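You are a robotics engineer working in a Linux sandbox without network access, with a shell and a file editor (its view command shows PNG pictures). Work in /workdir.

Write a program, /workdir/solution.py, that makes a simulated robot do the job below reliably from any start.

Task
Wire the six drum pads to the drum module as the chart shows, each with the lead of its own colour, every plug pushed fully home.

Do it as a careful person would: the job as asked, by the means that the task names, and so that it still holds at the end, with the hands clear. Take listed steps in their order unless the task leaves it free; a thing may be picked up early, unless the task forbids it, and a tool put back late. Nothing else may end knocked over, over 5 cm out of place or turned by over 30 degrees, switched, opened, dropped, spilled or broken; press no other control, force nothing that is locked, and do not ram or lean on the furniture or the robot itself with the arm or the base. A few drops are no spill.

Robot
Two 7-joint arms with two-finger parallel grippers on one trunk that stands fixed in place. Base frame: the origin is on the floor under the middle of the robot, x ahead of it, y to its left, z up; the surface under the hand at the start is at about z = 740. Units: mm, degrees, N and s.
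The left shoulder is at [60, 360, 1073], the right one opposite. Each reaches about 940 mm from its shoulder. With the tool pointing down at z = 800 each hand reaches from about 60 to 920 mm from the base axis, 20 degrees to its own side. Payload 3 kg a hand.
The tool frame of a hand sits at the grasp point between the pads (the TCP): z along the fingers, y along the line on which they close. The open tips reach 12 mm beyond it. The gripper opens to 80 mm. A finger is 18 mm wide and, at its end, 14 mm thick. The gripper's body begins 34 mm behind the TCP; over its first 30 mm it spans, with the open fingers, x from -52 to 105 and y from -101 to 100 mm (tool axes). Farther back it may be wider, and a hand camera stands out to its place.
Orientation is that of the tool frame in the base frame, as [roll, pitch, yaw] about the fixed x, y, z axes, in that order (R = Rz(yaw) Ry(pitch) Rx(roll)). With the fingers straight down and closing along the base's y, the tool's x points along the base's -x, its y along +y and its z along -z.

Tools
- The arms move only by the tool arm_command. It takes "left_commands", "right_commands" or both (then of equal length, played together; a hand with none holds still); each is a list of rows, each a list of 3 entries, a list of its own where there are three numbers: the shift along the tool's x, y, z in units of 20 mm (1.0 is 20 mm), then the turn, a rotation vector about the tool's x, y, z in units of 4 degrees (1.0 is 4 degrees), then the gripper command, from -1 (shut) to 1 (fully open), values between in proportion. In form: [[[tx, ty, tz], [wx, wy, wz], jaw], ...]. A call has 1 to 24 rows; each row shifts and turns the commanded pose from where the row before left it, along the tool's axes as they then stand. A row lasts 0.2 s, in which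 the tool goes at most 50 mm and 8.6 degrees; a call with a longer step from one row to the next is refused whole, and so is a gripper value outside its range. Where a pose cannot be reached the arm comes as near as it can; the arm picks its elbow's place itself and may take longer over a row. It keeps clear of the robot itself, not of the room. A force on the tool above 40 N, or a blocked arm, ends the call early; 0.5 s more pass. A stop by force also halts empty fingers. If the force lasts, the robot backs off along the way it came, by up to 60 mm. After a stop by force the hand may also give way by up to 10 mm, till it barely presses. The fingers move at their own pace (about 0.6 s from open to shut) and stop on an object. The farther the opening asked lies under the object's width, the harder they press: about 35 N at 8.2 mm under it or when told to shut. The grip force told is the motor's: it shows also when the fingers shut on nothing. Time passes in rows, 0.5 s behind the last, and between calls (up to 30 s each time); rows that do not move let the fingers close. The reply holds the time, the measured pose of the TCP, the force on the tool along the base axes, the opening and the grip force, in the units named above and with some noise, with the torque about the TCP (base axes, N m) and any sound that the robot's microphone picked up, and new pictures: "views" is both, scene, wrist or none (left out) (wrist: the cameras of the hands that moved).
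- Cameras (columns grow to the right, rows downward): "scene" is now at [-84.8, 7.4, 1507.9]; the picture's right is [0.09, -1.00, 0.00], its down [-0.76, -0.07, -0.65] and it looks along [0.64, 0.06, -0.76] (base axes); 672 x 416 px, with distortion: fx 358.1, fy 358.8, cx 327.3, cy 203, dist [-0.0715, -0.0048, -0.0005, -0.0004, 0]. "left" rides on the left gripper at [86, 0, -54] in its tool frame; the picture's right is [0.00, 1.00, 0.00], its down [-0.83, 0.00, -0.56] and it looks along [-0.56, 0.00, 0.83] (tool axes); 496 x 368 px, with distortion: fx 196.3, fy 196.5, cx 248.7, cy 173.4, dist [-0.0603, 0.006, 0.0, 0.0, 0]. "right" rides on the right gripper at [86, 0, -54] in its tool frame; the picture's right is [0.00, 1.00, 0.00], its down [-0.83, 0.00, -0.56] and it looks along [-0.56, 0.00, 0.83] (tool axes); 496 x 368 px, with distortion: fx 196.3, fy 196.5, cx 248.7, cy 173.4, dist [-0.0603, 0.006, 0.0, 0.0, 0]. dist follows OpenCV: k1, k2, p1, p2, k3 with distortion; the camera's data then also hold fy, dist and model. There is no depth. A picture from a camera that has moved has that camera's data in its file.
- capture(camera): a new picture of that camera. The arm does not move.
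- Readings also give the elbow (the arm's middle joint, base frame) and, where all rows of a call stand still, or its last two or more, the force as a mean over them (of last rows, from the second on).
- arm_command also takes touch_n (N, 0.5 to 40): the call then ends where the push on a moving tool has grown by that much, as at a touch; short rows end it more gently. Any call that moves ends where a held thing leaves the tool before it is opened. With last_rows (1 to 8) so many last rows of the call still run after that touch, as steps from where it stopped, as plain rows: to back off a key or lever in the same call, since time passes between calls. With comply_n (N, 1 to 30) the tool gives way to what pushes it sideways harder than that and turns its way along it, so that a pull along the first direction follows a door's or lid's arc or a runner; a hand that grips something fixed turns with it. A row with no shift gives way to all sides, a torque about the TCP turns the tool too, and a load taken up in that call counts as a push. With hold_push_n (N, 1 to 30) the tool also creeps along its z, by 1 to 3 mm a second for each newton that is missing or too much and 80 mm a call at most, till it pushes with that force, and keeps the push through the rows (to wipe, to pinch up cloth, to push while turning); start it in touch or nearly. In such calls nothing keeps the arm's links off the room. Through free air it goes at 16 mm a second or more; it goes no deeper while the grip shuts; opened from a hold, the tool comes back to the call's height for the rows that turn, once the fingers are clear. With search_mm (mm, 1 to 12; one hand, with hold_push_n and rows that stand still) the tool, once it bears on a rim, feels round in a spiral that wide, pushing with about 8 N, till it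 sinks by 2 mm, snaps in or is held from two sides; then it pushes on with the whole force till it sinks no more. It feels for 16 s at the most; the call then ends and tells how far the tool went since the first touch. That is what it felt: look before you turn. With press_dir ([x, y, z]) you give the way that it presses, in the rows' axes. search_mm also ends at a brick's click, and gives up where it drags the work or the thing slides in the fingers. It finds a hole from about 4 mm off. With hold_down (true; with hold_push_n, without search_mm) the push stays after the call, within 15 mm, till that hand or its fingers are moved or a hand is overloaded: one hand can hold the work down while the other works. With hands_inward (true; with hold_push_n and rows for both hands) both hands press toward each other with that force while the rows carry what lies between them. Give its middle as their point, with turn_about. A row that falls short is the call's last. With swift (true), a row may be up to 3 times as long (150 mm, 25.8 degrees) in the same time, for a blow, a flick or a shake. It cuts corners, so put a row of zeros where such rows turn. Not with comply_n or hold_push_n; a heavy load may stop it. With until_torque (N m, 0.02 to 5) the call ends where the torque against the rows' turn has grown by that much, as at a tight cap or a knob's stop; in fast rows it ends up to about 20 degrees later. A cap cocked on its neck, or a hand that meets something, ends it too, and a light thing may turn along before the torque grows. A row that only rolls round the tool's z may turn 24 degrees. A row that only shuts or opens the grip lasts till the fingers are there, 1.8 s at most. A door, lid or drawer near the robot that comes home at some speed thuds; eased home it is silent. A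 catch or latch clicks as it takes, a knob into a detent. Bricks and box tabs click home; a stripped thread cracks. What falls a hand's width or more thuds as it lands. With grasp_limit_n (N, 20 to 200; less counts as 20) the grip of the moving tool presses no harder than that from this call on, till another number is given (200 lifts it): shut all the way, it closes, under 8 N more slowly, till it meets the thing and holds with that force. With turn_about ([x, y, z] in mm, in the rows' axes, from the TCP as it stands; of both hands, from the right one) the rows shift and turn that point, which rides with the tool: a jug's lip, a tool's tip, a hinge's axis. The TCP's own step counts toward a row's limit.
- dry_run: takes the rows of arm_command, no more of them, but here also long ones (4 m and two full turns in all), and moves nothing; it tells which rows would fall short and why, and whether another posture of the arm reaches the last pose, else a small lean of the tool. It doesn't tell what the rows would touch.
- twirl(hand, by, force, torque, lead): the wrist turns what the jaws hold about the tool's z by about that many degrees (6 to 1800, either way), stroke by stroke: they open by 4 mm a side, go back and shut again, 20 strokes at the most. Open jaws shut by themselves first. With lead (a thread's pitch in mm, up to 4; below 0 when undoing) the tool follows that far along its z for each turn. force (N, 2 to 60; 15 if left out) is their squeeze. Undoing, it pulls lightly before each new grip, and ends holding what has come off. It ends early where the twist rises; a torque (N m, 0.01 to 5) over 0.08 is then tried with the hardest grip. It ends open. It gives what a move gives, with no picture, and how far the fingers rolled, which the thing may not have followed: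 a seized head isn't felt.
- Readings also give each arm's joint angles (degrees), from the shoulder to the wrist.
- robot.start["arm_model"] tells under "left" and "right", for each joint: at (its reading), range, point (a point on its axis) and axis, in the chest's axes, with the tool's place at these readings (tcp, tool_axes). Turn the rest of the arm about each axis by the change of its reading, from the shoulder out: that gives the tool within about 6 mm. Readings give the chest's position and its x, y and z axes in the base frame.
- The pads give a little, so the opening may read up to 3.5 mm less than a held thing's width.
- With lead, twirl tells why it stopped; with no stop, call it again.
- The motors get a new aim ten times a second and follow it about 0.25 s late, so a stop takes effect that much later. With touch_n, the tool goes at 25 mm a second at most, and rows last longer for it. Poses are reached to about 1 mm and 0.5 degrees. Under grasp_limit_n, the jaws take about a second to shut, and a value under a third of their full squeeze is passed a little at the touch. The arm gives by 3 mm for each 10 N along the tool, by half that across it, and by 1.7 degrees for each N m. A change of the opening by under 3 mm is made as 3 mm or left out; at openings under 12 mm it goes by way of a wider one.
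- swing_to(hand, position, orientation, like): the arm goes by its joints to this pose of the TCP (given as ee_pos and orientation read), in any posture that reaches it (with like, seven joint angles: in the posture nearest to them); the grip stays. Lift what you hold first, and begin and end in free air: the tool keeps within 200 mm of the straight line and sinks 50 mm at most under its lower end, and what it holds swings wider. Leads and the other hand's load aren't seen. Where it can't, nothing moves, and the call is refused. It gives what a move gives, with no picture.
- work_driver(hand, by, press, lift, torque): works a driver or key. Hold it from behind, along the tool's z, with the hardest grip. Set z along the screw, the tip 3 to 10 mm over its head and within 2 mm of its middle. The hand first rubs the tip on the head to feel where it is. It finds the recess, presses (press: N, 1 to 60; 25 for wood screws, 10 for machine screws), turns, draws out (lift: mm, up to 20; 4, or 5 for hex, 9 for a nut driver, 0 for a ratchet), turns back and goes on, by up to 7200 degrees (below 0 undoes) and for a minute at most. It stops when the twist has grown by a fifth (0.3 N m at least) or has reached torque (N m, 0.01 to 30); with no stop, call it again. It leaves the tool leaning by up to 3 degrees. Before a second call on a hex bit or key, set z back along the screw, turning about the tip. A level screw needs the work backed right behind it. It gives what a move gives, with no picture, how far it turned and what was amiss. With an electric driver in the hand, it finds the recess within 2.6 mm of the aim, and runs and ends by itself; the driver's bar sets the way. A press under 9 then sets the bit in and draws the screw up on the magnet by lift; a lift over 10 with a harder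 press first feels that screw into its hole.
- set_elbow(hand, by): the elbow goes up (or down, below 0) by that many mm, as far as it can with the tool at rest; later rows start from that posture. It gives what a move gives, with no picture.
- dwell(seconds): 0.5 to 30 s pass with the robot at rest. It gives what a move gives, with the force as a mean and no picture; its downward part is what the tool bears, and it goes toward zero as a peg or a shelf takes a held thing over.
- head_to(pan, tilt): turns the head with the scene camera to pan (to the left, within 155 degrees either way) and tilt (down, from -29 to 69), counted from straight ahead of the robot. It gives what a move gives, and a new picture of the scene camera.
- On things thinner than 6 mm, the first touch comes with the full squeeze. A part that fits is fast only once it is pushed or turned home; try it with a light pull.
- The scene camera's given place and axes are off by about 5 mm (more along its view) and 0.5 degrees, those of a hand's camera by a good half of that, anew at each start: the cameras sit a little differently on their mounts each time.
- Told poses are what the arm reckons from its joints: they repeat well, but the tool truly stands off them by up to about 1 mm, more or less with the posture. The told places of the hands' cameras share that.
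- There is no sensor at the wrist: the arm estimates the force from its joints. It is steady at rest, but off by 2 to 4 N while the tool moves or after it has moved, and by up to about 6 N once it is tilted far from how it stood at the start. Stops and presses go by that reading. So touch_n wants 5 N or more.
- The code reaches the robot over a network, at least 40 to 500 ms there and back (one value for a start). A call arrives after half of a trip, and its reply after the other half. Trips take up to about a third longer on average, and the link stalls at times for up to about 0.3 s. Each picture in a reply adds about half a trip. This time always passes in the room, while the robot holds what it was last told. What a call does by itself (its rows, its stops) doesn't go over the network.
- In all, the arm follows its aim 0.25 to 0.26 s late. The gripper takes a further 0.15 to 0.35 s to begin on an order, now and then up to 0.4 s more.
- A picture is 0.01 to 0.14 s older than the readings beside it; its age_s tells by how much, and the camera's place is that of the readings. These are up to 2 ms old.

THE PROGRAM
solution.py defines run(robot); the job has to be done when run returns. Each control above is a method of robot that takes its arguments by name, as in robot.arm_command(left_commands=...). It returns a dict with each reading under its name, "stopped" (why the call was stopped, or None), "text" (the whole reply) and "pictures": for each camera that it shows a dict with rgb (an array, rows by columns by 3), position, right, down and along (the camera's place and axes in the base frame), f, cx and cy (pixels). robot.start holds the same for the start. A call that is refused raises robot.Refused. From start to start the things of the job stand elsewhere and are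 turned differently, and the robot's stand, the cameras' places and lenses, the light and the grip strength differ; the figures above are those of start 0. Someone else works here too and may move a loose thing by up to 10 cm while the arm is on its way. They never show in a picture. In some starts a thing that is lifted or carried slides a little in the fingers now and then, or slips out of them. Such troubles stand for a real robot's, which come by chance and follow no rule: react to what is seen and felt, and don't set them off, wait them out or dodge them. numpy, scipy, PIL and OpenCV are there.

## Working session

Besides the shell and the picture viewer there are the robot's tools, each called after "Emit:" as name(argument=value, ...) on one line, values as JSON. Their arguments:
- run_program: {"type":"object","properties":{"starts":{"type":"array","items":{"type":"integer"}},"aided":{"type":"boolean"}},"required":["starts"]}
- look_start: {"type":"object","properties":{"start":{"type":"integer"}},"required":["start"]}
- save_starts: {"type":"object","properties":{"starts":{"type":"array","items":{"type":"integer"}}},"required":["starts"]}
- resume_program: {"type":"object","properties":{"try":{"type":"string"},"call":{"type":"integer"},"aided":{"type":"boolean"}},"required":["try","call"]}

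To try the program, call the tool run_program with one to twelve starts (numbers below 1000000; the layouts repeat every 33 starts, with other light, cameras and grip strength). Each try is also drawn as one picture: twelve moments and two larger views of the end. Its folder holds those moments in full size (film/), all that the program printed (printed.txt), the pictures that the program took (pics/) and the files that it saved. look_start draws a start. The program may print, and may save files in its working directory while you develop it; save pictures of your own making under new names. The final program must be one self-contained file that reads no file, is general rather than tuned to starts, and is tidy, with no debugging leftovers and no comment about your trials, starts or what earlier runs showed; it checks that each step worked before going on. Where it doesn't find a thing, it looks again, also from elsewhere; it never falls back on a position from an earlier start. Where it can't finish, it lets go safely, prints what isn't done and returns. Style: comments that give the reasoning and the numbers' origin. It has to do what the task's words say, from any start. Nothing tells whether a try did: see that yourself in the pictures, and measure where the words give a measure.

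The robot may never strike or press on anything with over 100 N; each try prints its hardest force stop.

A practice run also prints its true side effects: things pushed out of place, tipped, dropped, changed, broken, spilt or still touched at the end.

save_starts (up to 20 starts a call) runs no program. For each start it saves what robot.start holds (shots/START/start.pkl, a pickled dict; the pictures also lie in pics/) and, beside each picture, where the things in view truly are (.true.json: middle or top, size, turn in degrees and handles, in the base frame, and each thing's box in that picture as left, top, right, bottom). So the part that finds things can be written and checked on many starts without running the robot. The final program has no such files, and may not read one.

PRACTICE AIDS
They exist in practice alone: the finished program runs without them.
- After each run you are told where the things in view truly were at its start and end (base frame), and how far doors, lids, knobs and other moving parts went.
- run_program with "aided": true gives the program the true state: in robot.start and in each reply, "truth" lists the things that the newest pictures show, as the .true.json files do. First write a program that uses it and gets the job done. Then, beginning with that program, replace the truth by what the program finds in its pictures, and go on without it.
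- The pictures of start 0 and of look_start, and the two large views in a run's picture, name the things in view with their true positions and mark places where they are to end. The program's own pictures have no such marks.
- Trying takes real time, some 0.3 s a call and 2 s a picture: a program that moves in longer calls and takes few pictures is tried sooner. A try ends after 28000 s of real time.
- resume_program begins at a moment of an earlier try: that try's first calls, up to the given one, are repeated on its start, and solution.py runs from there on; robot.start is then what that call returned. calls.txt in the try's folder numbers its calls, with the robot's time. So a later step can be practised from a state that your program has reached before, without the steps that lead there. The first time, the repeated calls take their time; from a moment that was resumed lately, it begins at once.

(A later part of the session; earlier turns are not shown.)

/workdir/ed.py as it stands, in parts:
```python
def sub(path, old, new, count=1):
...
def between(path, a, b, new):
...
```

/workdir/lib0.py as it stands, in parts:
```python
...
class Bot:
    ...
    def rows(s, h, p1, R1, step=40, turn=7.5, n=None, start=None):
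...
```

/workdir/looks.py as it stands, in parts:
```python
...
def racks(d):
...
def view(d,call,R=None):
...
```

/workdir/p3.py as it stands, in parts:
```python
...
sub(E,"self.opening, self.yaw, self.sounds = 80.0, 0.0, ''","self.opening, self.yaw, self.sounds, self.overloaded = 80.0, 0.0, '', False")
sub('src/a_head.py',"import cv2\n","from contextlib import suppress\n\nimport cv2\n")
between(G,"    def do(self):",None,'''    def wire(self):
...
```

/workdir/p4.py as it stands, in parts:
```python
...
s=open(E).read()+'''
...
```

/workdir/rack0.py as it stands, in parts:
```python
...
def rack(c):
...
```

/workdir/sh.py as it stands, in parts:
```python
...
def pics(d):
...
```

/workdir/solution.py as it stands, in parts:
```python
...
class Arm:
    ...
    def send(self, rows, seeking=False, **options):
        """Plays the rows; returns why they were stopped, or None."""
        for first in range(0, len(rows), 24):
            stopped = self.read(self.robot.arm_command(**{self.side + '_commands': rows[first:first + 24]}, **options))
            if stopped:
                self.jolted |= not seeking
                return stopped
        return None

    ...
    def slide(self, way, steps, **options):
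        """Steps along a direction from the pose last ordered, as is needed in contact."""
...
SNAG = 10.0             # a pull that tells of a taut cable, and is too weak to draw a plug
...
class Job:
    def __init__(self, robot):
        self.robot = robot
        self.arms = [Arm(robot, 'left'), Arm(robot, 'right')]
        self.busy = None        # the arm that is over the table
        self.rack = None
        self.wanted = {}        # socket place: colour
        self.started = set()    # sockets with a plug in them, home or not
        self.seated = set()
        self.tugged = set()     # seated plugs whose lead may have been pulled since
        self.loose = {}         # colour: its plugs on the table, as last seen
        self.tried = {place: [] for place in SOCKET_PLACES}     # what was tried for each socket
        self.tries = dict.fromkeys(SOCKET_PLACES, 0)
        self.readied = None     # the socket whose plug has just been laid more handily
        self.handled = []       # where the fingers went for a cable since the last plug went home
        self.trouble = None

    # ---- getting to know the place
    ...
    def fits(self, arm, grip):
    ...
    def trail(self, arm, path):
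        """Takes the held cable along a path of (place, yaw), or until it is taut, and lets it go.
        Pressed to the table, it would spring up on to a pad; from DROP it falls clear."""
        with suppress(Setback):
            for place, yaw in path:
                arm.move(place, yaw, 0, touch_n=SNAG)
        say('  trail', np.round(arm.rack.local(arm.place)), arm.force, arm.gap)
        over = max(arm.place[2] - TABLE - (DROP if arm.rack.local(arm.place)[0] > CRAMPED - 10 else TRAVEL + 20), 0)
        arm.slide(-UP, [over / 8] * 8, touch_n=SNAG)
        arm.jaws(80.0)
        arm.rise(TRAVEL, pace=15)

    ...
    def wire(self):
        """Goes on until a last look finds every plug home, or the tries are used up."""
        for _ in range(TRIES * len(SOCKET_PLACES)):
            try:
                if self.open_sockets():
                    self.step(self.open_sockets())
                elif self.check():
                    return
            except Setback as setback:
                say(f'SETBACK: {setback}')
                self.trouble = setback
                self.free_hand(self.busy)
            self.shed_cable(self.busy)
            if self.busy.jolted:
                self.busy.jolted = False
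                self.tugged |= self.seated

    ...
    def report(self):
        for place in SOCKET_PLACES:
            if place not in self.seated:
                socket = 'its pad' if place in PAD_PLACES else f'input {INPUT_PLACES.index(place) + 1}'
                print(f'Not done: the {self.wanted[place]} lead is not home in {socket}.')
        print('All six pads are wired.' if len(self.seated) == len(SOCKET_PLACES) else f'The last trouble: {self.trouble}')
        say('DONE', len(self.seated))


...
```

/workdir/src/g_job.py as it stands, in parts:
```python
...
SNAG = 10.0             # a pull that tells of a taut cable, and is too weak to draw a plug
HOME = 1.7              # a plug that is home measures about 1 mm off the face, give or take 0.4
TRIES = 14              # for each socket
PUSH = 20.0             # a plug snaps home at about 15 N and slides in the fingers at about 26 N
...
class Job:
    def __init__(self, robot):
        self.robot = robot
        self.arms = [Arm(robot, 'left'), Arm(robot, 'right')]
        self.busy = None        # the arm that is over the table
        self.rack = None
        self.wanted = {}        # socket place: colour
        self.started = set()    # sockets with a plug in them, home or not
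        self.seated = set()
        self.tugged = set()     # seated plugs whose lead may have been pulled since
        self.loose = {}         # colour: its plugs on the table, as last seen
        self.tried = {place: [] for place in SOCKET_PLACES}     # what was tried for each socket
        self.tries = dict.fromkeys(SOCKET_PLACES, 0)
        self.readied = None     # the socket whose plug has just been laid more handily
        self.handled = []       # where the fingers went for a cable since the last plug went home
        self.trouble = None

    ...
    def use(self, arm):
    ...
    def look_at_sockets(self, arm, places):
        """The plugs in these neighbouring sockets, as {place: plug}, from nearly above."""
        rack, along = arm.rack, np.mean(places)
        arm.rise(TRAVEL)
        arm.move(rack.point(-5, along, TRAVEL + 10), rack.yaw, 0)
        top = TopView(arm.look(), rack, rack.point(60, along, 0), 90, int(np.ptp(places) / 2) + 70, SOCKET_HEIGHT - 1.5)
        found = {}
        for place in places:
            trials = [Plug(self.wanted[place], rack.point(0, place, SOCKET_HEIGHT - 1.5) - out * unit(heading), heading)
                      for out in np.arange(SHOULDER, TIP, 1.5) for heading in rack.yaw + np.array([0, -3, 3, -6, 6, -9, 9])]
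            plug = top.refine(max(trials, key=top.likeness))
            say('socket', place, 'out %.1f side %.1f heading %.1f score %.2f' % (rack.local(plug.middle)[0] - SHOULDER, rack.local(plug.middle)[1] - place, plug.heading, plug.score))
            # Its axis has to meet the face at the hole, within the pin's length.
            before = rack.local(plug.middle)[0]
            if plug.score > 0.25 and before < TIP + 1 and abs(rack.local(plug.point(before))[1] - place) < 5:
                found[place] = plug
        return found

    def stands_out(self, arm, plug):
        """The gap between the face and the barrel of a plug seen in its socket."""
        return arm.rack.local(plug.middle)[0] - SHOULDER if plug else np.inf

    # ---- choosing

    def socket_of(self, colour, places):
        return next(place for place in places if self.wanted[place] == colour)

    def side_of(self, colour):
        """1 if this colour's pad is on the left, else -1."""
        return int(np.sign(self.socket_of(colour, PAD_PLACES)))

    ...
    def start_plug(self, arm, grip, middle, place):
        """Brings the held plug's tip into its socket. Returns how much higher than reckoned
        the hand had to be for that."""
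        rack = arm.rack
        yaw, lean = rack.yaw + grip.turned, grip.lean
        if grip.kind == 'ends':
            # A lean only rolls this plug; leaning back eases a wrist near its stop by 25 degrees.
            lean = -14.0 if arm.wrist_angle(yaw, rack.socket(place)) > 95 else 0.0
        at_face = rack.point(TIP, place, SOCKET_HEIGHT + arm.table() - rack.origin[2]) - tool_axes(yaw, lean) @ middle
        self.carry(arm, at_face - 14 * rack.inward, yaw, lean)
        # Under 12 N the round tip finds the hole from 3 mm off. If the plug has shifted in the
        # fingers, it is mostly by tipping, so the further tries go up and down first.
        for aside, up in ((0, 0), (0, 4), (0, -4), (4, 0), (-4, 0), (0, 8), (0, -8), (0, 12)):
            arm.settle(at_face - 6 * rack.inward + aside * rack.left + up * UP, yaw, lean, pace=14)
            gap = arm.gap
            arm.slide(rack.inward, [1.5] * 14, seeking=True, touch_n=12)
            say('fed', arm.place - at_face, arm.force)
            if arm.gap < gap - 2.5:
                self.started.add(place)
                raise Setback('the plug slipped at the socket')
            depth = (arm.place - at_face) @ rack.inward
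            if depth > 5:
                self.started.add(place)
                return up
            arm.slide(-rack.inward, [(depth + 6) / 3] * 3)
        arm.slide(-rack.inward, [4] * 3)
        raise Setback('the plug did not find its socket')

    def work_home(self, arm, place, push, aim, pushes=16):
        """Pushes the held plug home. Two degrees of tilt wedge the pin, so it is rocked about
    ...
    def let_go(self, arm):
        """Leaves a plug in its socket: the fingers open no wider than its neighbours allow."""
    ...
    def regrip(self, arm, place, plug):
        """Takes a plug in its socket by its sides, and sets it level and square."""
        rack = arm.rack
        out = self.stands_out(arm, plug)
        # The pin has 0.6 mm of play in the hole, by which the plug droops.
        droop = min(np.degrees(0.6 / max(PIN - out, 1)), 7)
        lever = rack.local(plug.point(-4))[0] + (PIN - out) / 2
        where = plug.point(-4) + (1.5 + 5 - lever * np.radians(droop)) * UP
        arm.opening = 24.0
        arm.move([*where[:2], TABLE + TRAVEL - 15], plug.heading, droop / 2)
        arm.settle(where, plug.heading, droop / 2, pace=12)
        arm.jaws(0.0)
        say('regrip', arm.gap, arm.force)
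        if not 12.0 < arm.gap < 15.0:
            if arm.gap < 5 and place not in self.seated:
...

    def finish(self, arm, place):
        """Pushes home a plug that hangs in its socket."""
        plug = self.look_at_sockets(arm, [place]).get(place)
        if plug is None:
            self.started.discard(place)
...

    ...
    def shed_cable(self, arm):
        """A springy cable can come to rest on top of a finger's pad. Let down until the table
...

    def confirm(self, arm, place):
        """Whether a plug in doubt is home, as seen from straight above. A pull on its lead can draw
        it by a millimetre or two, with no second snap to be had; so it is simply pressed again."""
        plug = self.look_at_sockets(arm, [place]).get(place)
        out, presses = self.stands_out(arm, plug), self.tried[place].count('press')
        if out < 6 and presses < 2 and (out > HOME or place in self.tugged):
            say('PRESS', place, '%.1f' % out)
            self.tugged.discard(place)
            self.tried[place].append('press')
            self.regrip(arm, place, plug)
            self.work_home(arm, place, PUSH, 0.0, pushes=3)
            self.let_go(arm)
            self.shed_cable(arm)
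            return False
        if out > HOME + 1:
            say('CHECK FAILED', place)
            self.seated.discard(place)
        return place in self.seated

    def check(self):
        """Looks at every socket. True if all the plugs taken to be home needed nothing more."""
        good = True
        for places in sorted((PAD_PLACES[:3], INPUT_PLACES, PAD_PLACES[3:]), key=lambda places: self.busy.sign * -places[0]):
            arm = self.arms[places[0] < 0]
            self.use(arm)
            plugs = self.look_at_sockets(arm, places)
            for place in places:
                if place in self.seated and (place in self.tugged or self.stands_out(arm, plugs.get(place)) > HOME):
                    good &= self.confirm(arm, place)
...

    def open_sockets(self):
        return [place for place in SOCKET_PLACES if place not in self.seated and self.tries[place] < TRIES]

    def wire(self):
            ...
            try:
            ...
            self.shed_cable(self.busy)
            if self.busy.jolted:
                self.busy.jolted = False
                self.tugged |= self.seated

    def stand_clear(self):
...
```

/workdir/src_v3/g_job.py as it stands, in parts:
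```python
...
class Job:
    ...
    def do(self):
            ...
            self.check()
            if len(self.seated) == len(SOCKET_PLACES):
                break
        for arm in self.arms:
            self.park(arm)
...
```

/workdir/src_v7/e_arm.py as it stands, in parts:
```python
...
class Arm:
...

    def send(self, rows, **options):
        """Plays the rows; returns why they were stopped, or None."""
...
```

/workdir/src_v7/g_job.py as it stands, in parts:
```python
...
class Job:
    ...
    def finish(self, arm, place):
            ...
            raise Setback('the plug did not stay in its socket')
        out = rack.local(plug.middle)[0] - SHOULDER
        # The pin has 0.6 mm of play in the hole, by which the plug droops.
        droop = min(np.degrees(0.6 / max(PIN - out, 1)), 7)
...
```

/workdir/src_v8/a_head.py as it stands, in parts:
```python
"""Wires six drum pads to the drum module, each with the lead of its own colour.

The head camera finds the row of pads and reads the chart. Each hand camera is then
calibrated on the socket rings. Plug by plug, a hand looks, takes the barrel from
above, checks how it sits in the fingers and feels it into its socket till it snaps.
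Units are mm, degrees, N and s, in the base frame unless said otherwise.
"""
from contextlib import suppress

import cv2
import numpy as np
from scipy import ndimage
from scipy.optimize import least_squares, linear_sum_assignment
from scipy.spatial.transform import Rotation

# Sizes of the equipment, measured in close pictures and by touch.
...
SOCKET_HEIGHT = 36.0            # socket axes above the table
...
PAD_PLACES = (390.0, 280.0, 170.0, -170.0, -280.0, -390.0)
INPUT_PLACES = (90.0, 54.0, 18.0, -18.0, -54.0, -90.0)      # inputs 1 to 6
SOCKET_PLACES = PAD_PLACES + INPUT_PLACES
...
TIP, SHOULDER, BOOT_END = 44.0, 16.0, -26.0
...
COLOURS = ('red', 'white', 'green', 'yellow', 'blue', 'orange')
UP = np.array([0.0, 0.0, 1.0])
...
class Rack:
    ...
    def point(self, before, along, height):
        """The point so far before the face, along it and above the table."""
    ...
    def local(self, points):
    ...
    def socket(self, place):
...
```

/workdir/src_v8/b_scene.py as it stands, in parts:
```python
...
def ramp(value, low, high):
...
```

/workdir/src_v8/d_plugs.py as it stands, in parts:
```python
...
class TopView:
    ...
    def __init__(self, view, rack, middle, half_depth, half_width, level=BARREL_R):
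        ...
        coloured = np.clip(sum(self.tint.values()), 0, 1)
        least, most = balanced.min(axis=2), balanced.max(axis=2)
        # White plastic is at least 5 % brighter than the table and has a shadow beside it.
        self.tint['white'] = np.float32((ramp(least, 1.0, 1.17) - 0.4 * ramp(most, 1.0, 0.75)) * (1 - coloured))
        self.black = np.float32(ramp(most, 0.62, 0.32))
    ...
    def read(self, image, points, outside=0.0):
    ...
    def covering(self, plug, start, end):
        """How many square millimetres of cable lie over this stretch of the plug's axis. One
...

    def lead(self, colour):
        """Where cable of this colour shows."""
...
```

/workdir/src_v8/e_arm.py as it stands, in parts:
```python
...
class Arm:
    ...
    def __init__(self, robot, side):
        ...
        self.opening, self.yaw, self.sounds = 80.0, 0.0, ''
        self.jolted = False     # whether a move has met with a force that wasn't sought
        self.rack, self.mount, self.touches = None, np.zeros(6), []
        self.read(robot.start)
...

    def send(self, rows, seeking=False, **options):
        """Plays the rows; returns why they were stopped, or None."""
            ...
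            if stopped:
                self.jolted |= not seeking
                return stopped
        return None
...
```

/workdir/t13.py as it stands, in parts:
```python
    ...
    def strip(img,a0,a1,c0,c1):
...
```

```bash
cd /workdir && cat > p13.py <<'EOF'
from ed import *
sub(E, """        self.jolted = False     # whether a move has met with a force that wasn't sought
""", "")
sub(E, "def send(self, rows, seeking=False, **options)", "def send(self, rows, **options)")
sub(E, "                self.jolted |= not seeking\n", "")
sub(E, "seeking=True, ", "")
sub(G, "seeking=True, ", "")
sub(G, "        self.tugged = set()     # seated plugs whose lead may have been pulled since\n", "")
sub(G, """            if self.busy.jolted:
                self.busy.jolted = False
                self.tugged |= self.seated
""", "")
sub(G, "HOME = 1.7              # a plug that is home measures about 1 mm off the face, give or take 0.4\n",
       "HOME = 1.1              # gap at the face that is allowed: three times the scatter of its measure\n")
sub(D, """        least, most = balanced.min(axis=2), balanced.max(axis=2)
""", """        least, most = balanced.min(axis=2), balanced.max(axis=2)
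        self.bright = most
""")
sub(D, """    def lead(self, colour):""", '''    def barrel_end(self, plug):
        """The point of the axis where the bright barrel gives way to the black boot, whose top
        is 4 mm higher. It is found to a third of a millimetre, whatever the colour."""
        along = np.arange(-11, BOOT_END, -0.25)
        profile = self.read(self.bright, plug.point(along, [[-1], [0], [1]]) + 4 * UP).mean(axis=0)
        darkest = profile.argmin()
        return plug.point(along[0] - 0.25 * ramp(profile[:darkest], profile[darkest], profile[0]).sum())

    def lead(self, colour):''')
between(G, "    def stands_out(self", "    # ---- choosing", '''    def gaps(self, arm, places):
        """The plugs in these neighbouring sockets, each with the gap between its barrel and the face.
        A cable across the boot leaves only the coarse fit, which reads up to 2 mm too much."""
        top, plugs = self.look_at_sockets(arm, places)
        found = dict.fromkeys(places, (None, np.inf))
        for place, plug in plugs.items():
            coarse = arm.rack.local(plug.middle)[0] - SHOULDER
            plug.middle[2] = arm.rack.origin[2] + SOCKET_HEIGHT
            fine = arm.rack.local(top.barrel_end(plug))[0] - 2 * SHOULDER
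            say('gap at', place, '%.1f %.1f cover %.0f' % (fine, coarse, top.covering(plug, BOOT_END, 0)))
            found[place] = plug, coarse - 2 if top.covering(plug, BOOT_END, 0) > 10 else max(fine, coarse - 2)
        return found

''')
sub(G, """                found[place] = plug
        return found
""", """                found[place] = plug
        return top, found
""")
sub(G, '''"""The plugs in these neighbouring sockets, as {place: plug}, from nearly above."""''', '''"""A view of these neighbouring sockets from nearly above, and their plugs as {place: plug}."""''')
sub(G, "        out = self.stands_out(arm, plug)\n", "        out = rack.local(plug.middle)[0] - SHOULDER\n")
sub(G, "plug = self.look_at_sockets(arm, [place]).get(place)\n        if plug is None:", "plug = self.look_at_sockets(arm, [place])[1].get(place)\n        if plug is None:")
between(G, "    def confirm(self", "    def open_sockets(", '''    def confirm(self, arm, place):
        """Whether a plug in doubt is home, as seen from straight above. A pull on its lead can draw it
        by 2 mm while it stays caught; then it is pressed in again, with no snap to be had."""
        plug, gap = self.gaps(arm, [place])[place]
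        if HOME < gap < 5 and self.tried[place].count('press') < 2:
            say('PRESS', place, '%.1f' % gap)
            self.tried[place].append('press')
            self.regrip(arm, place, plug)
            self.work_home(arm, place, PUSH, 0.0, pushes=5)
            self.let_go(arm)
            self.shed_cable(arm)
        elif gap > HOME:
            say('CHECK FAILED', place)
            self.seated.discard(place)
        return gap <= HOME

    def check(self):
        """Looks at every socket. True if all the plugs taken to be home needed nothing more."""
        good = True
        for places in sorted((PAD_PLACES[:3], INPUT_PLACES, PAD_PLACES[3:]), key=lambda places: self.busy.sign * -places[0]):
            arm = self.arms[places[0] < 0]
            self.use(arm)
            for place, (_, gap) in self.gaps(arm, places).items():
                if place in self.seated and gap > HOME:
                    good &= self.confirm(arm, place)
        return good

''')
EOF
python p13.py; ./build.sh; cat > t_gap2.py <<'EOF'
from looks import *
import collections
exec(open('src/g_job.py').read())
W=dict(zip(SOCKET_PLACES,'red white green yellow blue orange white red yellow green orange blue'.split()))
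out=[]
class A:
    def rise(s,*a): pass
    def move(s,*a): pass
    def look(s): return s.v
def say(*a):
    if a[0]=='gap at': w=a[2].split(); out.append((d[5:],c,a[1],W[a[1]],len(pl),float(w[0]),float(w[1]),float(w[3])))
J=Job.__new__(Job); J.wanted=W
for d in sorted(glob.glob('runs/0[23][12479]_start*')):
    R=racks(d); P=dict(sh.pics(d)); seated=set(); calls=collections.defaultdict(list)
    for w in [l.split() for l in open(d+'/log.txt')]:
        if len(w)<4: continue
        if w[2]=='SEATED': seated.add(float(w[4]))
        if w[2]=='socket' and len(seated)==12: calls[int(w[1][1:])].append(float(w[3]))
    for c,pl in calls.items():
        if c not in P: continue
        a=A(); a.v,a.rack=view(d,c,R); J.gaps(a,pl)
pickle.dump(out,open('t_gap.pkl','wb'))
for col in COLOURS:
    x=np.array([r[5:] for r in out if r[3]==col and r[7]<=10]); print(col,len(x),x.mean(0),x.std(0),x.min(0),x.max(0))
for r in sorted(out,key=lambda r:-r[5])[:14]: print(r)
print(sum(r[7]>10 for r in out),len(out))
EOF
python t_gap2.py | cut -c1-200
```

```text
1502 solution.py
red 144 [-0.25  1.18  0.28] [0.35 0.43 0.56] [-1.2 -0.   0. ] [0.8 1.9 4. ]
white 136 [-0.24 -0.12  0.03] [0.35 0.41 0.34] [-1.2 -1.2  0. ] [0.8 1.1 4. ]
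green 146 [-0.25  1.13  0.75] [0.44 0.45 1.64] [-1.3 -0.   0. ] [ 0.6  2.1 10. ]
yellow 139 [-0.08  1.42  0.72] [0.31 0.37 0.91] [-1.1  0.8  0. ] [0.6 2.1 4. ]
blue 140 [-0.23  1.07  0.07] [0.36 0.55 0.28] [-1.3 -1.   0. ] [1.9 2.3 2. ]
orange 146 [-0.25  1.25  0.28] [0.4  0.41 0.9 ] [-1.7  0.   0. ] [0.7 2.1 8. ]
('031_start137', 578, -90.0, 'blue', 6, 4.0, 3.3, 36.0)
('031_start137', 420, -170.0, 'yellow', 1, 2.4, 2.1, 37.0)
('031_start137', 786, -170.0, 'yellow', 1, 2.3, 2.0, 33.0)
('031_start137', 737, -170.0, 'yellow', 1, 2.2, 2.1, 33.0)
('029_start165', 462, -90.0, 'blue', 6, 1.9, 2.3, 0.0)
('027_start116', 483, 18.0, 'yellow', 6, 1.6, 1.9, 68.0)
('031_start138', 455, 280.0, 'white', 3, 0.8, 1.1, 0.0)
('031_start142', 482, 54.0, 'red', 1, 0.8, 1.9, 0.0)
('031_start136', 493, -54.0, 'orange', 1, 0.7, 2.1, 0.0)
('024_start106', 376, 18.0, 'yellow', 6, 0.6, 1.9, 0.0)
('027_start116', 483, -18.0, 'green', 6, 0.6, 1.1, 9.0)
('027_start117', 354, 18.0, 'yellow', 6, 0.6, 1.9, 0.0)
('029_start133', 464, -170.0, 'yellow', 3, 0.6, 2.1, 2.0)
('031_start136', 415, -90.0, 'blue', 1, 0.6, 1.9, 0.0)
11 862
```

```bash
cd /workdir && cat > p14.py <<'EOF'
from ed import *
A='src/a_head.py'
between(A, '"""Wires six', 'from contextlib', '''"""Wires six drum pads to the drum module, each with the lead of its own colour.

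The head camera finds the row of pads and reads the chart; each hand camera is then
calibrated on the socket rings. Plug by plug, from the outer sockets inwards:

- A hand surveys the table, looks closely at the plug and chooses a grip that fits.
- Taken by its sides, the plug is felt into its socket and rocked in till it snaps.
- Taken by its ends, it is hung in the socket, taken again by its sides and pushed home.
- If it can't be taken as it lies, it is first lifted or raked into the open by its cable.

A step that fails frees the hand and starts again from a fresh look. At the end the gap
under every plug is measured. Units are mm, degrees, N and s, in the base frame unless
said otherwise.
"""
''')
sub(E, """            stopped = self.read(self.robot.arm_command(**{self.side + '_commands': rows[first:first + 24]}, **options))
""", """            try:
                stopped = self.read(self.robot.arm_command(**{self.side + '_commands': rows[first:first + 24]}, **options))
            except self.robot.Refused as refusal:
                stopped = str(refusal)
""")
sub(G, "        arm.slide(-UP, [over / 8] * 8, touch_n=SNAG)\n", "        arm.slide(-UP, [20] * int(over / 20) + [over % 20], touch_n=SNAG)\n")
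sub(G, "        self.trouble = None\n", "")
sub(G, "                self.trouble = setback\n", "                print(f'Setback: {setback}.')\n")
sub(G, """        print('All six pads are wired.' if len(self.seated) == len(SOCKET_PLACES) else f'The last trouble: {self.trouble}')
""", """        if len(self.seated) == len(SOCKET_PLACES):
            print('All six pads are wired.')
""")
EOF
python p14.py; cat > strip.py <<'EOF'
import ast,sys
s=sys.stdin.read(); t=ast.parse(s); drop=set()
for n in ast.walk(t):
    if isinstance(n,ast.Expr) and isinstance(n.value,ast.Call) and getattr(n.value.func,'id','')=='say':
        drop|=set(range(n.lineno,n.end_lineno+1))
out=''.join(l for i,l in enumerate(s.splitlines(True),1) if i not in drop)
t=ast.parse(out); assert 'say(' not in out
# unused locals, arguments and module-level names
for f in ast.walk(t):
    if isinstance(f,ast.FunctionDef):
        st={n.id for n in ast.walk(f) if isinstance(n,ast.Name) and isinstance(n.ctx,ast.Store)}|{a.arg for a in f.args.args}
        ld={n.id for n in ast.walk(f) if isinstance(n,ast.Name) and isinstance(n.ctx,ast.Load)}
        for v in st-ld-{'_','self'}: print('unused',f.name,v,file=sys.stderr)
used={n.id for n in ast.walk(t) if isinstance(n,ast.Name) and isinstance(n.ctx,ast.Load)}|{n.attr for n in ast.walk(t) if isinstance(n,ast.Attribute) and isinstance(n.ctx,ast.Load)}
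for n in ast.walk(t):
    name=n.name if isinstance(n,(ast.FunctionDef,ast.ClassDef)) else n.id if isinstance(n,ast.Name) else n.attr if isinstance(n,ast.Attribute) else (n.asname or n.name) if isinstance(n,ast.alias) else None
    if name and name not in used and name not in('_','run','__init__'): print('never read',name,file=sys.stderr)
sys.stdout.write(out)
EOF
cat > build.sh <<'EOF'
#!/bin/bash
cd /workdir; if [ "$1" = final ]; then cat src/[a-g]_*.py | python strip.py > solution.py; else cat src/[a-g]_*.py src/z_dev.py > solution.py; fi
python -c "import ast;ast.parse(open('solution.py').read())" && wc -l solution.py
EOF
./build.sh final; awk 'length>125{print FILENAME":"FNR": "length}' solution.py | wc -l; awk '{ if (length>m) m=length } END {print m}' solution.py; ./build.sh; rm -rf src_v9; cp -r src src_v9
```

```text
1461 solution.py
10
135
1512 solution.py
```

Emit:
run_program(starts=[150,151,152,156,158,159,160,161,163,187,190,198])

```text
start 150: the program ran to its end; ended at 772 s after 418 calls; force stops 0; side effects: none; picture: runs/032_start150/film.png
truly, at the start (base frame, mm): red lead middle [682.0, 205.0, 743.0]; red plug middle [638.0, 29.0, 747.0], turned 152.0 degrees; red plug middle [679.0, 24.0, 747.0], turned 166.0 degrees; white lead middle [443.0, 280.0, 742.0]; white plug middle [461.0, 99.0, 747.0], turned -168.0 degrees; white plug middle [502.0, 108.0, 747.0], turned -168.0 degrees; green lead middle [552.0, 229.0, 743.0]; green plug middle [551.0, 47.0, 747.0], turned 12.0 degrees; green plug middle [593.0, 52.0, 747.0], turned -178.0 degrees; yellow lead middle [543.0, -292.0, 744.0]; yellow plug middle [470.0, -133.0, 747.0], turned 14.0 degrees; yellow plug middle [500.0, -112.0, 747.0], turned 25.0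 degrees; blue lead middle [671.0, -252.0, 743.0]; blue plug middle [634.0, -83.0, 747.0], turned 25.0 degrees; blue plug middle [674.0, -68.0, 747.0], turned -162.0 degrees; orange lead middle [569.0, -260.0, 744.0]
truly, at the end (base frame, mm): red lead middle [565.0, 205.0, 760.0]; red plug middle [713.0, 375.0, 776.0], turned -90.0 degrees; red plug middle [713.0, 39.0, 776.0], turned 90.0 degrees; white lead middle [556.0, 157.0, 754.0]; white plug middle [713.0, 265.0, 776.0], turned -90.0 degrees; white plug middle [713.0, 75.0, 776.0], turned 87.0 degrees; green lead middle [544.0, 89.0, 752.0]; green plug middle [713.0, -33.0, 776.0], turned -87.0 degrees; green plug middle [713.0, 155.0, 776.0], turned 94.0 degrees; yellow lead middle [550.0, -93.0, 754.0]; yellow plug middle [713.0, -185.0, 776.0], turned 91.0 degrees; yellow plug middle [713.0, 3.0, 776.0], turned 94.0 degrees; blue lead middle [649.0, -248.0, 755.0]; blue plug middle [713.0, -105.0, 776.0], turned 92.0 degrees; blue plug middle [713.0, -295.0, 776.0], turned 89.0 degrees; orange lead middle [569.0, -233.0, 756.0]
Setback: the plug did not stay in its socket.
Setback: the fingers missed the cable.
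All six pads are wired.

start 151: the program ran to its end; ended at 691 s after 382 calls; force stops 0; side effects: none; picture: runs/032_start151/film.png
truly, at the start (base frame, mm): red lead middle [561.0, 238.0, 743.0]; red plug middle [548.0, 61.0, 747.0], turned 103.0 degrees; red plug middle [589.0, 56.0, 747.0], turned 170.0 degrees; white lead middle [374.0, 297.0, 744.0]; white plug middle [349.0, 118.0, 747.0], turned 178.0 degrees; white plug middle [382.0, 117.0, 747.0], turned 173.0 degrees; green lead middle [417.0, 282.0, 743.0]; green plug middle [431.0, 100.0, 747.0], turned -170.0 degrees; green plug middle [471.0, 110.0, 747.0], turned -170.0 degrees; yellow lead middle [422.0, -187.0, 747.0]; yellow plug middle [387.0, -8.0, 747.0], turned 13.0 degrees; yellow plug middle [431.0, -12.0, 747.0], turned -8.0 degrees; blue lead middle [580.0, -344.0, 743.0]; blue plug middle [547.0, -165.0, 747.0], turned 11.0 degrees; blue plug middle [589.0, -163.0, 747.0], turned -179.0 degrees; orange lead middle [437.0, -206.0, 743.0]
truly, at the end (base frame, mm): red lead middle [473.0, 198.0, 758.0]; red plug middle [613.0, 39.0, 776.0], turned 91.0 degrees; red plug middle [613.0, 375.0, 776.0], turned 91.0 degrees; white lead middle [456.0, 164.0, 755.0]; white plug middle [613.0, 265.0, 776.0], turned 92.0 degrees; white plug middle [613.0, 75.0, 776.0], turned 49.0 degrees; green lead middle [454.0, 113.0, 755.0]; green plug middle [613.0, -33.0, 776.0], turned 90.0 degrees; green plug middle [613.0, 155.0, 776.0], turned 89.0 degrees; yellow lead middle [440.0, -96.0, 757.0]; yellow plug middle [613.0, -185.0, 776.0], turned 89.0 degrees; yellow plug middle [613.0, 3.0, 776.0], turned -91.0 degrees; blue lead middle [441.0, -197.0,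 755.0]; blue plug middle [613.0, -105.0, 776.0], turned 90.0 degrees; blue plug middle [613.0, -295.0, 776.0], turned 90.0 degrees; orange lead middle [459.0, -237.0, 753.0]
All six pads are wired.

start 152: the program ran to its end; ended at 885 s after 463 calls; force stops 1, the hardest at 40 N; side effects: none; picture: runs/032_start152/film.png
truly, at the start (base frame, mm): red lead middle [452.0, 277.0, 743.0]; red plug middle [443.0, 95.0, 747.0], turned 164.0 degrees; red plug middle [485.0, 98.0, 747.0], turned 177.0 degrees; white lead middle [293.0, 242.0, 744.0]; white plug middle [254.0, 63.0, 747.0], turned 176.0 degrees; white plug middle [297.0, 63.0, 747.0], turned 178.0 degrees; green lead middle [318.0, 342.0, 744.0]; green plug middle [362.0, 169.0, 747.0], turned -166.0 degrees; green plug middle [394.0, 176.0, 747.0], turned 38.0 degrees; yellow lead middle [286.0, -259.0, 743.0]; yellow plug middle [269.0, -78.0, 747.0], turned 173.0 degrees; yellow plug middle [311.0, -79.0, 747.0], turned 173.0 degrees; blue lead middle [418.0, -258.0, 745.0]; blue plug middle [444.0, -79.0, 747.0], turned -145.0 degrees; blue plug middle [492.0, -91.0, 747.0], turned 153.0 degrees; orange lead middle [408.0, -154.0, 743.0]
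truly, at the end (base frame, mm): red lead middle [407.0, 208.0, 761.0]; red plug middle [513.0, 89.0, 776.0], turned 91.0 degrees; red plug middle [513.0, 425.0, 776.0], turned 92.0 degrees; white lead middle [350.0, 218.0, 753.0]; white plug middle [513.0, 315.0, 776.0], turned 91.0 degrees; white plug middle [513.0, 125.0, 776.0], turned 90.0 degrees; green lead middle [379.0, 124.0, 761.0]; green plug middle [513.0, 205.0, 776.0], turned 91.0 degrees; green plug middle [513.0, 17.0, 776.0], turned -91.0 degrees; yellow lead middle [350.0, -44.0, 756.0]; yellow plug middle [513.0, -135.0, 776.0], turned 94.0 degrees; yellow plug middle [513.0, 53.0, 776.0], turned 96.0 degrees; blue lead middle [371.0, -204.0, 758.0]; blue plug middle [513.0, -55.0, 776.0], turned 90.0 degrees; blue plug middle [513.0, -245.0, 776.0], turned 90.0 degrees; orange lead middle [406.0, -194.0, 760.0]
Setback: the fingers came down on something.
All six pads are wired.

start 156: the program ran to its end; ended at 714 s after 390 calls; force stops 0; side effects: none; picture: runs/032_start156/film.png
truly, at the start (base frame, mm): red lead middle [584.0, 237.0, 744.0]; red plug middle [637.0, 64.0, 747.0], turned 24.0 degrees; red plug middle [677.0, 80.0, 747.0], turned 24.0 degrees; white lead middle [557.0, 276.0, 747.0]; white plug middle [465.0, 121.0, 747.0], turned 162.0 degrees; white plug middle [499.0, 104.0, 747.0], turned 160.0 degrees; green lead middle [554.0, 237.0, 746.0]; green plug middle [548.0, 56.0, 747.0], turned -176.0 degrees; green plug middle [583.0, 59.0, 747.0], turned -171.0 degrees; yellow lead middle [506.0, -277.0, 743.0]; yellow plug middle [456.0, -100.0, 747.0], turned -169.0 degrees; yellow plug middle [498.0, -98.0, 747.0], turned -177.0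 degrees; blue lead middle [633.0, -328.0, 743.0]; blue plug middle [625.0, -147.0, 747.0], turned 2.0 degrees; blue plug middle [667.0, -149.0, 747.0], turned 147.0 degrees; orange lead middle [521.0, -287.0, 747.0]
truly, at the end (base frame, mm): red lead middle [578.0, 172.0, 758.0]; red plug middle [713.0, 39.0, 776.0], turned 90.0 degrees; red plug middle [713.0, 375.0, 776.0], turned 90.0 degrees; white lead middle [584.0, 177.0, 756.0]; white plug middle [713.0, 265.0, 776.0], turned -90.0 degrees; white plug middle [713.0, 75.0, 776.0], turned -90.0 degrees; green lead middle [587.0, 121.0, 759.0]; green plug middle [713.0, -33.0, 776.0], turned 91.0 degrees; green plug middle [713.0, 155.0, 776.0], turned 92.0 degrees; yellow lead middle [568.0, -123.0, 755.0]; yellow plug middle [713.0, -185.0, 776.0], turned 89.0 degrees; yellow plug middle [713.0, 3.0, 776.0], turned 88.0 degrees; blue lead middle [540.0, -198.0, 757.0]; blue plug middle [713.0, -105.0, 776.0], turned 89.0 degrees; blue plug middle [713.0, -295.0, 776.0], turned 90.0 degrees; orange lead middle [567.0, -229.0, 764.0]
Setback: the plug slipped at the socket.
All six pads are wired.

start 158: the program ran to its end; ended at 637 s after 367 calls; force stops 0; side effects: none; picture: runs/032_start158/film.png
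truly, at the start (base frame, mm): red lead middle [667.0, 159.0, 743.0]; red plug middle [631.0, -12.0, 747.0], turned 39.0 degrees; red plug middle [671.0, -25.0, 747.0], turned 158.0 degrees; white lead middle [470.0, 247.0, 743.0]; white plug middle [453.0, 66.0, 747.0], turned 7.0 degrees; white plug middle [495.0, 67.0, 747.0], turned 177.0 degrees; green lead middle [570.0, 212.0, 743.0]; green plug middle [534.0, 34.0, 747.0], turned 1.0 degrees; green plug middle [575.0, 30.0, 747.0], turned 171.0 degrees; yellow lead middle [505.0, -337.0, 744.0]; yellow plug middle [445.0, -166.0, 747.0], turned 19.0 degrees; yellow plug middle [493.0, -156.0, 747.0], turned 177.0 degrees; blue lead middle [666.0, -379.0, 743.0]; blue plug middle [632.0, -201.0, 747.0], turned 11.0 degrees; blue plug middle [674.0, -198.0, 747.0], turned -179.0 degrees; orange lead middle [511.0, -344.0, 745.0]
truly, at the end (base frame, mm): red lead middle [578.0, 156.0, 754.0]; red plug middle [713.0, -11.0, 776.0], turned 92.0 degrees; red plug middle [713.0, 325.0, 776.0], turned 90.0 degrees; white lead middle [556.0, 105.0, 755.0]; white plug middle [713.0, 215.0, 776.0], turned 93.0 degrees; white plug middle [713.0, 25.0, 776.0], turned 88.0 degrees; green lead middle [543.0, 37.0, 753.0]; green plug middle [713.0, -83.0, 776.0], turned 90.0 degrees; green plug middle [713.0, 105.0, 776.0], turned -90.0 degrees; yellow lead middle [550.0, -146.0, 755.0]; yellow plug middle [713.0, -235.0, 776.0], turned -90.0 degrees; yellow plug middle [713.0, -47.0, 776.0], turned -96.0 degrees; blue lead middle [545.0, -244.0, 753.0]; blue plug middle [713.0, -155.0, 776.0], turned 92.0 degrees; blue plug middle [713.0, -345.0, 776.0], turned 89.0 degrees; orange lead middle [558.0, -286.0,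 756.0]
All six pads are wired.

start 159: the program ran to its end; ended at 905 s after 525 calls; force stops 0; side effects: none; picture: runs/032_start159/film.png
truly, at the start (base frame, mm): red lead middle [664.0, 350.0, 743.0]; red plug middle [632.0, 172.0, 747.0], turned 156.0 degrees; red plug middle [673.0, 169.0, 747.0], turned 170.0 degrees; white lead middle [460.0, 425.0, 743.0]; white plug middle [475.0, 244.0, 747.0], turned 27.0 degrees; white plug middle [516.0, 252.0, 747.0], turned 155.0 degrees; green lead middle [549.0, 305.0, 743.0]; green plug middle [515.0, 126.0, 747.0], turned 19.0 degrees; green plug middle [555.0, 136.0, 747.0], turned -167.0 degrees; yellow lead middle [493.0, -163.0, 743.0]; yellow plug middle [459.0, 16.0, 747.0], turned 179.0 degrees; yellow plug middle [501.0, 19.0, 747.0], turned 178.0 degrees; blue lead middle [675.0, -234.0, 743.0]; blue plug middle [648.0, -55.0, 747.0], turned 9.0 degrees; blue plug middle [691.0, -53.0, 747.0], turned 179.0 degrees; orange lead middle [578.0, -168.0, 743.0]
truly, at the end (base frame, mm): red lead middle [610.0, 316.0, 759.0]; red plug middle [713.0, 139.0, 776.0], turned 90.0 degrees; red plug middle [713.0, 475.0, 776.0], turned 90.0 degrees; white lead middle [550.0, 270.0, 754.0]; white plug middle [713.0, 365.0, 776.0], turned 92.0 degrees; white plug middle [713.0, 175.0, 776.0], turned -93.0 degrees; green lead middle [545.0, 187.0, 753.0]; green plug middle [713.0, 67.0, 776.0], turned -96.0 degrees; green plug middle [713.0, 255.0, 776.0], turned -93.0 degrees; yellow lead middle [551.0, 3.0, 754.0]; yellow plug middle [713.0, -85.0, 776.0], turned -36.0 degrees; yellow plug middle [713.0, 103.0, 776.0], turned 91.0 degrees; blue lead middle [541.0, -98.0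, 753.0]; blue plug middle [713.0, -5.0, 776.0], turned 90.0 degrees; blue plug middle [713.0, -195.0, 776.0], turned 89.0 degrees; orange lead middle [559.0, -134.0, 757.0]
Setback: the fingers missed the barrel.
Setback: stopped in row 5 (right hand): the held thing left the tool; the commanded pose is now the measured one.
Setback: the fingers closed to 0 mm, which is not the barrel.
Setback: the fingers closed to 0 mm, which is not the barrel.
Setback: the fingers closed to 0 mm, which is not the barrel.
Setback: the fingers closed to 0 mm, which is not the barrel.
Setback: the fingers closed to 0 mm, which is not the barrel.
All six pads are wired.

start 160: the program ran to its end; ended at 655 s after 395 calls; force stops 2, the hardest at 40 N; side effects: none; picture: runs/032_start160/film.png
truly, at the start (base frame, mm): red lead middle [584.0, 185.0, 743.0]; red plug middle [571.0, 4.0, 747.0], turned 115.0 degrees; red plug middle [613.0, 6.0, 747.0], turned 168.0 degrees; white lead middle [384.0, 270.0, 739.0]; white plug middle [419.0, 92.0, 747.0], turned -161.0 degrees; white plug middle [458.0, 105.0, 747.0], turned -162.0 degrees; green lead middle [505.0, 141.0, 743.0]; green plug middle [451.0, -32.0, 747.0], turned -8.0 degrees; green plug middle [492.0, -40.0, 747.0], turned 163.0 degrees; yellow lead middle [459.0, -331.0, 743.0]; yellow plug middle [410.0, -156.0, 747.0], turned -176.0 degrees; yellow plug middle [451.0, -150.0, 747.0], turned -177.0 degrees; blue lead middle [610.0, -309.0, 744.0]; blue plug middle [587.0, -128.0, 747.0], turned 180.0 degrees; blue plug middle [626.0, -129.0, 747.0], turned 179.0 degrees; orange lead middle [556.0, -322.0, 743.0]
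truly, at the end (base frame, mm): red lead middle [510.0, 158.0, 754.0]; red plug middle [663.0, -11.0, 776.0], turned 91.0 degrees; red plug middle [663.0, 325.0, 776.0], turned 93.0 degrees; white lead middle [498.0, 118.0, 757.0]; white plug middle [663.0, 215.0, 776.0], turned -90.0 degrees; white plug middle [663.0, 25.0, 776.0], turned -87.0 degrees; green lead middle [517.0, 44.0, 753.0]; green plug middle [663.0, 105.0, 776.0], turned 87.0 degrees; green plug middle [663.0, -83.0, 776.0], turned 85.0 degrees; yellow lead middle [500.0, -156.0, 755.0]; yellow plug middle [663.0, -235.0, 776.0], turned -86.0 degrees; yellow plug middle [663.0, -47.0, 776.0], turned -91.0 degrees; blue lead middle [496.0, -245.0, 753.0]; blue plug middle [663.0, -155.0, 776.0], turned 82.0 degrees; blue plug middle [663.0, -345.0, 776.0], turned 90.0 degrees; orange lead middle [552.0, -269.0, 771.0]
All six pads are wired.

start 161: the program ran to its end; ended at 754 s after 422 calls; force stops 0; side effects: none; picture: runs/032_start161/film.png
truly, at the start (base frame, mm): red lead middle [622.0, 222.0, 745.0]; red plug middle [649.0, 43.0, 747.0], turned -162.0 degrees; red plug middle [690.0, 53.0, 747.0], turned -169.0 degrees; white lead middle [464.0, 234.0, 743.0]; white plug middle [451.0, 53.0, 747.0], turned 8.0 degrees; white plug middle [493.0, 55.0, 747.0], turned 178.0 degrees; green lead middle [600.0, 303.0, 746.0]; green plug middle [528.0, 138.0, 747.0], turned 155.0 degrees; green plug middle [557.0, 131.0, 748.0], turned 161.0 degrees; yellow lead middle [461.0, -266.0, 743.0]; yellow plug middle [464.0, -84.0, 747.0], turned 167.0 degrees; yellow plug middle [506.0, -90.0, 747.0], turned 166.0 degrees; blue lead middle [658.0, -314.0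, 743.0]; blue plug middle [642.0, -137.0, 747.0], turned 11.0 degrees; blue plug middle [684.0, -132.0, 747.0], turned -174.0 degrees; orange lead middle [572.0, -178.0, 743.0]
truly, at the end (base frame, mm): red lead middle [574.0, 195.0, 761.0]; red plug middle [713.0, 39.0, 776.0], turned -94.0 degrees; red plug middle [713.0, 375.0, 776.0], turned -91.0 degrees; white lead middle [550.0, 171.0, 753.0]; white plug middle [713.0, 265.0, 776.0], turned -91.0 degrees; white plug middle [713.0, 75.0, 776.0], turned 94.0 degrees; green lead middle [591.0, 109.0, 768.0]; green plug middle [713.0, 155.0, 776.0], turned -91.0 degrees; green plug middle [713.0, -33.0, 776.0], turned -90.0 degrees; yellow lead middle [559.0, -113.0, 755.0]; yellow plug middle [713.0, -185.0, 776.0], turned 88.0 degrees; yellow plug middle [713.0, 3.0, 776.0], turned 90.0 degrees; blue lead middle [548.0, -162.0, 756.0]; blue plug middle [713.0, -105.0, 776.0], turned 88.0 degrees; blue plug middle [713.0, -295.0, 776.0], turned 89.0 degrees; orange lead middle [559.0, -236.0, 757.0]
All six pads are wired.

start 163: the program ran to its end; ended at 894 s after 431 calls; force stops 0; side effects: none; picture: runs/032_start163/film.png
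truly, at the start (base frame, mm): red lead middle [571.0, 258.0, 745.0]; red plug middle [581.0, 72.0, 747.0], turned -174.0 degrees; red plug middle [621.0, 92.0, 747.0], turned 20.0 degrees; white lead middle [392.0, 196.0, 742.0]; white plug middle [410.0, 15.0, 747.0], turned -168.0 degrees; white plug middle [451.0, 24.0, 747.0], turned -168.0 degrees; green lead middle [534.0, 262.0, 743.0]; green plug middle [495.0, 90.0, 747.0], turned -5.0 degrees; green plug middle [534.0, 75.0, 747.0], turned 0.0 degrees; yellow lead middle [420.0, -398.0, 743.0]; yellow plug middle [414.0, -217.0, 747.0], turned 170.0 degrees; yellow plug middle [456.0, -220.0, 747.0], turned 169.0 degrees; blue lead middle [595.0, -235.0, 743.0]; blue plug middle [572.0, -55.0, 747.0], turned 0.0 degrees; blue plug middle [615.0, -55.0, 747.0], turned -4.0 degrees; orange lead middle [586.0, -339.0, 743.0]
truly, at the end (base frame, mm): red lead middle [522.0, 139.0, 756.0]; red plug middle [663.0, -11.0, 776.0], turned 90.0 degrees; red plug middle [663.0, 325.0, 776.0], turned 92.0 degrees; white lead middle [496.0, 122.0, 760.0]; white plug middle [663.0, 215.0, 776.0], turned -91.0 degrees; white plug middle [663.0, 25.0, 776.0], turned -85.0 degrees; green lead middle [532.0, 64.0, 755.0]; green plug middle [663.0, 105.0, 776.0], turned 90.0 degrees; green plug middle [663.0, -83.0, 776.0], turned 90.0 degrees; yellow lead middle [501.0, -142.0, 753.0]; yellow plug middle [663.0, -235.0, 776.0], turned 86.0 degrees; yellow plug middle [663.0, -47.0, 776.0], turned 90.0 degrees; blue lead middle [519.0, -272.0, 754.0]; blue plug middle [663.0, -155.0, 776.0], turned 92.0 degrees; blue plug middle [663.0, -345.0, 776.0], turned 92.0 degrees; orange lead middle [534.0, -278.0, 760.0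]
Setback: the plug did not stay in its socket.
Setback: stopped in row 4 (right hand): the held thing left the tool; the commanded pose is now the measured one.
All six pads are wired.

start 187: the program ran to its end; ended at 983 s after 533 calls; force stops 0; side effects: none; picture: runs/032_start187/film.png
truly, at the start (base frame, mm): red lead middle [568.0, 333.0, 743.0]; red plug middle [549.0, 153.0, 747.0], turned 160.0 degrees; red plug middle [591.0, 153.0, 747.0], turned 174.0 degrees; white lead middle [366.0, 234.0, 743.0]; white plug middle [369.0, 52.0, 747.0], turned 13.0 degrees; white plug middle [411.0, 58.0, 747.0], turned -177.0 degrees; green lead middle [478.0, 195.0, 743.0]; green plug middle [478.0, 13.0, 747.0], turned 12.0 degrees; green plug middle [519.0, 18.0, 747.0], turned -178.0 degrees; yellow lead middle [324.0, -336.0, 729.0]; yellow plug middle [348.0, -158.0, 747.0], turned -18.0 degrees; yellow plug middle [389.0, -172.0, 747.0], turned -20.0 degrees; blue lead middle [568.0, -284.0, 743.0]; blue plug middle [531.0, -107.0, 747.0], turned 12.0 degrees; blue plug middle [573.0, -103.0, 747.0], turned -178.0 degrees; orange lead middle [450.0, -284.0, 743.0]
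truly, at the end (base frame, mm): red lead middle [516.0, 238.0, 758.0]; red plug middle [613.0, 39.0, 776.0], turned -90.0 degrees; red plug middle [613.0, 375.0, 776.0], turned 89.0 degrees; white lead middle [456.0, 158.0, 754.0]; white plug middle [613.0, 265.0, 776.0], turned 87.0 degrees; white plug middle [613.0, 75.0, 776.0], turned 87.0 degrees; green lead middle [443.0, 89.0, 754.0]; green plug middle [613.0, -33.0, 776.0], turned 77.0 degrees; green plug middle [613.0, 155.0, 776.0], turned 90.0 degrees; yellow lead middle [420.0, -193.0, 749.0]; yellow plug middle [613.0, -185.0, 776.0], turned -90.0 degrees; yellow plug middle [572.0, -279.0, 747.0], turned -102.0 degrees; blue lead middle [446.0, -205.0, 751.0]; blue plug middle [613.0, -105.0, 776.0], turned 88.0 degrees; blue plug middle [612.0, -296.0, 776.0], turned 92.0 degrees; orange lead middle [459.0, -238.0, 756.0]
Setback: the fingers came down on something.
Setback: the fingers came down on something.
Setback: the fingers came down on something.
Setback: the fingers came down on something.
Setback: the fingers came down on something.
Setback: the fingers came down on something.
Setback: the fingers came down on something.
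Setback: the fingers came down on something.
Setback: the fingers came down on something.
Setback: the fingers came down on something.
Setback: the fingers came down on something.
Not done: the yellow lead is not home in input 3.

start 190: the program ran to its end; ended at 733 s after 409 calls; force stops 0; side effects: none; picture: runs/032_start190/film.png
truly, at the start (base frame, mm): red lead middle [614.0, 288.0, 745.0]; red plug middle [588.0, 111.0, 747.0], turned 178.0 degrees; red plug middle [628.0, 107.0, 747.0], turned -177.0 degrees; white lead middle [474.0, 230.0, 743.0]; white plug middle [420.0, 56.0, 747.0], turned -5.0 degrees; white plug middle [461.0, 49.0, 747.0], turned 165.0 degrees; green lead middle [594.0, 189.0, 744.0]; green plug middle [542.0, 14.0, 747.0], turned 165.0 degrees; green plug middle [584.0, 9.0, 747.0], turned 168.0 degrees; yellow lead middle [411.0, -267.0, 743.0]; yellow plug middle [398.0, -80.0, 747.0], turned 178.0 degrees; yellow plug middle [441.0, -95.0, 747.0], turned 12.0 degrees; blue lead middle [569.0, -317.0, 743.0]; blue plug middle [577.0, -136.0, 747.0], turned 0.0 degrees; blue plug middle [619.0, -142.0, 747.0], turned 167.0 degrees; orange lead middle [478.0, -326.0, 743.0]
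truly, at the end (base frame, mm): red lead middle [552.0, 209.0, 763.0]; red plug middle [663.0, 39.0, 776.0], turned -90.0 degrees; red plug middle [663.0, 375.0, 776.0], turned 90.0 degrees; white lead middle [500.0, 171.0, 758.0]; white plug middle [663.0, 265.0, 776.0], turned 92.0 degrees; white plug middle [663.0, 75.0, 776.0], turned 93.0 degrees; green lead middle [551.0, 135.0, 763.0]; green plug middle [663.0, 155.0, 776.0], turned -90.0 degrees; green plug middle [663.0, -33.0, 776.0], turned -90.0 degrees; yellow lead middle [500.0, -94.0, 754.0]; yellow plug middle [663.0, -185.0, 776.0], turned -86.0 degrees; yellow plug middle [663.0, 3.0, 776.0], turned 89.0 degrees; blue lead middle [490.0, -200.0, 753.0]; blue plug middle [663.0, -105.0, 776.0], turned 90.0 degrees; blue plug middle [663.0, -295.0, 776.0], turned 90.0 degrees; orange lead middle [509.0, -236.0, 757.0]
All six pads are wired.

start 198: the program ran to its end; ended at 824 s after 474 calls; force stops 0; side effects: none; picture: runs/032_start198/film.png
truly, at the start (base frame, mm): red lead middle [564.0, 294.0, 743.0]; red plug middle [537.0, 114.0, 747.0], turned 158.0 degrees; red plug middle [579.0, 113.0, 747.0], turned 171.0 degrees; white lead middle [395.0, 317.0, 743.0]; white plug middle [374.0, 136.0, 747.0], turned 7.0 degrees; white plug middle [416.0, 136.0, 747.0], turned 175.0 degrees; green lead middle [500.0, 415.0, 743.0]; green plug middle [451.0, 250.0, 747.0], turned -24.0 degrees; green plug middle [489.0, 232.0, 747.0], turned 151.0 degrees; yellow lead middle [406.0, -218.0, 744.0]; yellow plug middle [358.0, -43.0, 747.0], turned 174.0 degrees; yellow plug middle [404.0, -36.0, 747.0], turned 14.0 degrees; blue lead middle [525.0, -238.0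, 743.0]; blue plug middle [545.0, -58.0, 747.0], turned -6.0 degrees; blue plug middle [586.0, -67.0, 747.0], turned 164.0 degrees; orange lead middle [450.0, -203.0, 743.0]
truly, at the end (base frame, mm): red lead middle [518.0, 315.0, 765.0]; red plug middle [613.0, 139.0, 776.0], turned -90.0 degrees; red plug middle [613.0, 475.0, 776.0], turned 90.0 degrees; white lead middle [450.0, 271.0, 758.0]; white plug middle [613.0, 365.0, 776.0], turned 92.0 degrees; white plug middle [613.0, 175.0, 776.0], turned 77.0 degrees; green lead middle [509.0, 245.0, 766.0]; green plug middle [613.0, 255.0, 776.0], turned 96.0 degrees; green plug middle [613.0, 67.0, 776.0], turned -90.0 degrees; yellow lead middle [463.0, -18.0, 755.0]; yellow plug middle [613.0, -85.0, 776.0], turned -76.0 degrees; yellow plug middle [613.0, 103.0, 776.0], turned 86.0 degrees; blue lead middle [440.0, -97.0, 756.0]; blue plug middle [613.0, -5.0, 776.0], turned 90.0 degrees; blue plug middle [613.0, -195.0, 776.0], turned 89.0 degrees; orange lead middle [459.0, -129.0, 754.0]
All six pads are wired.
```

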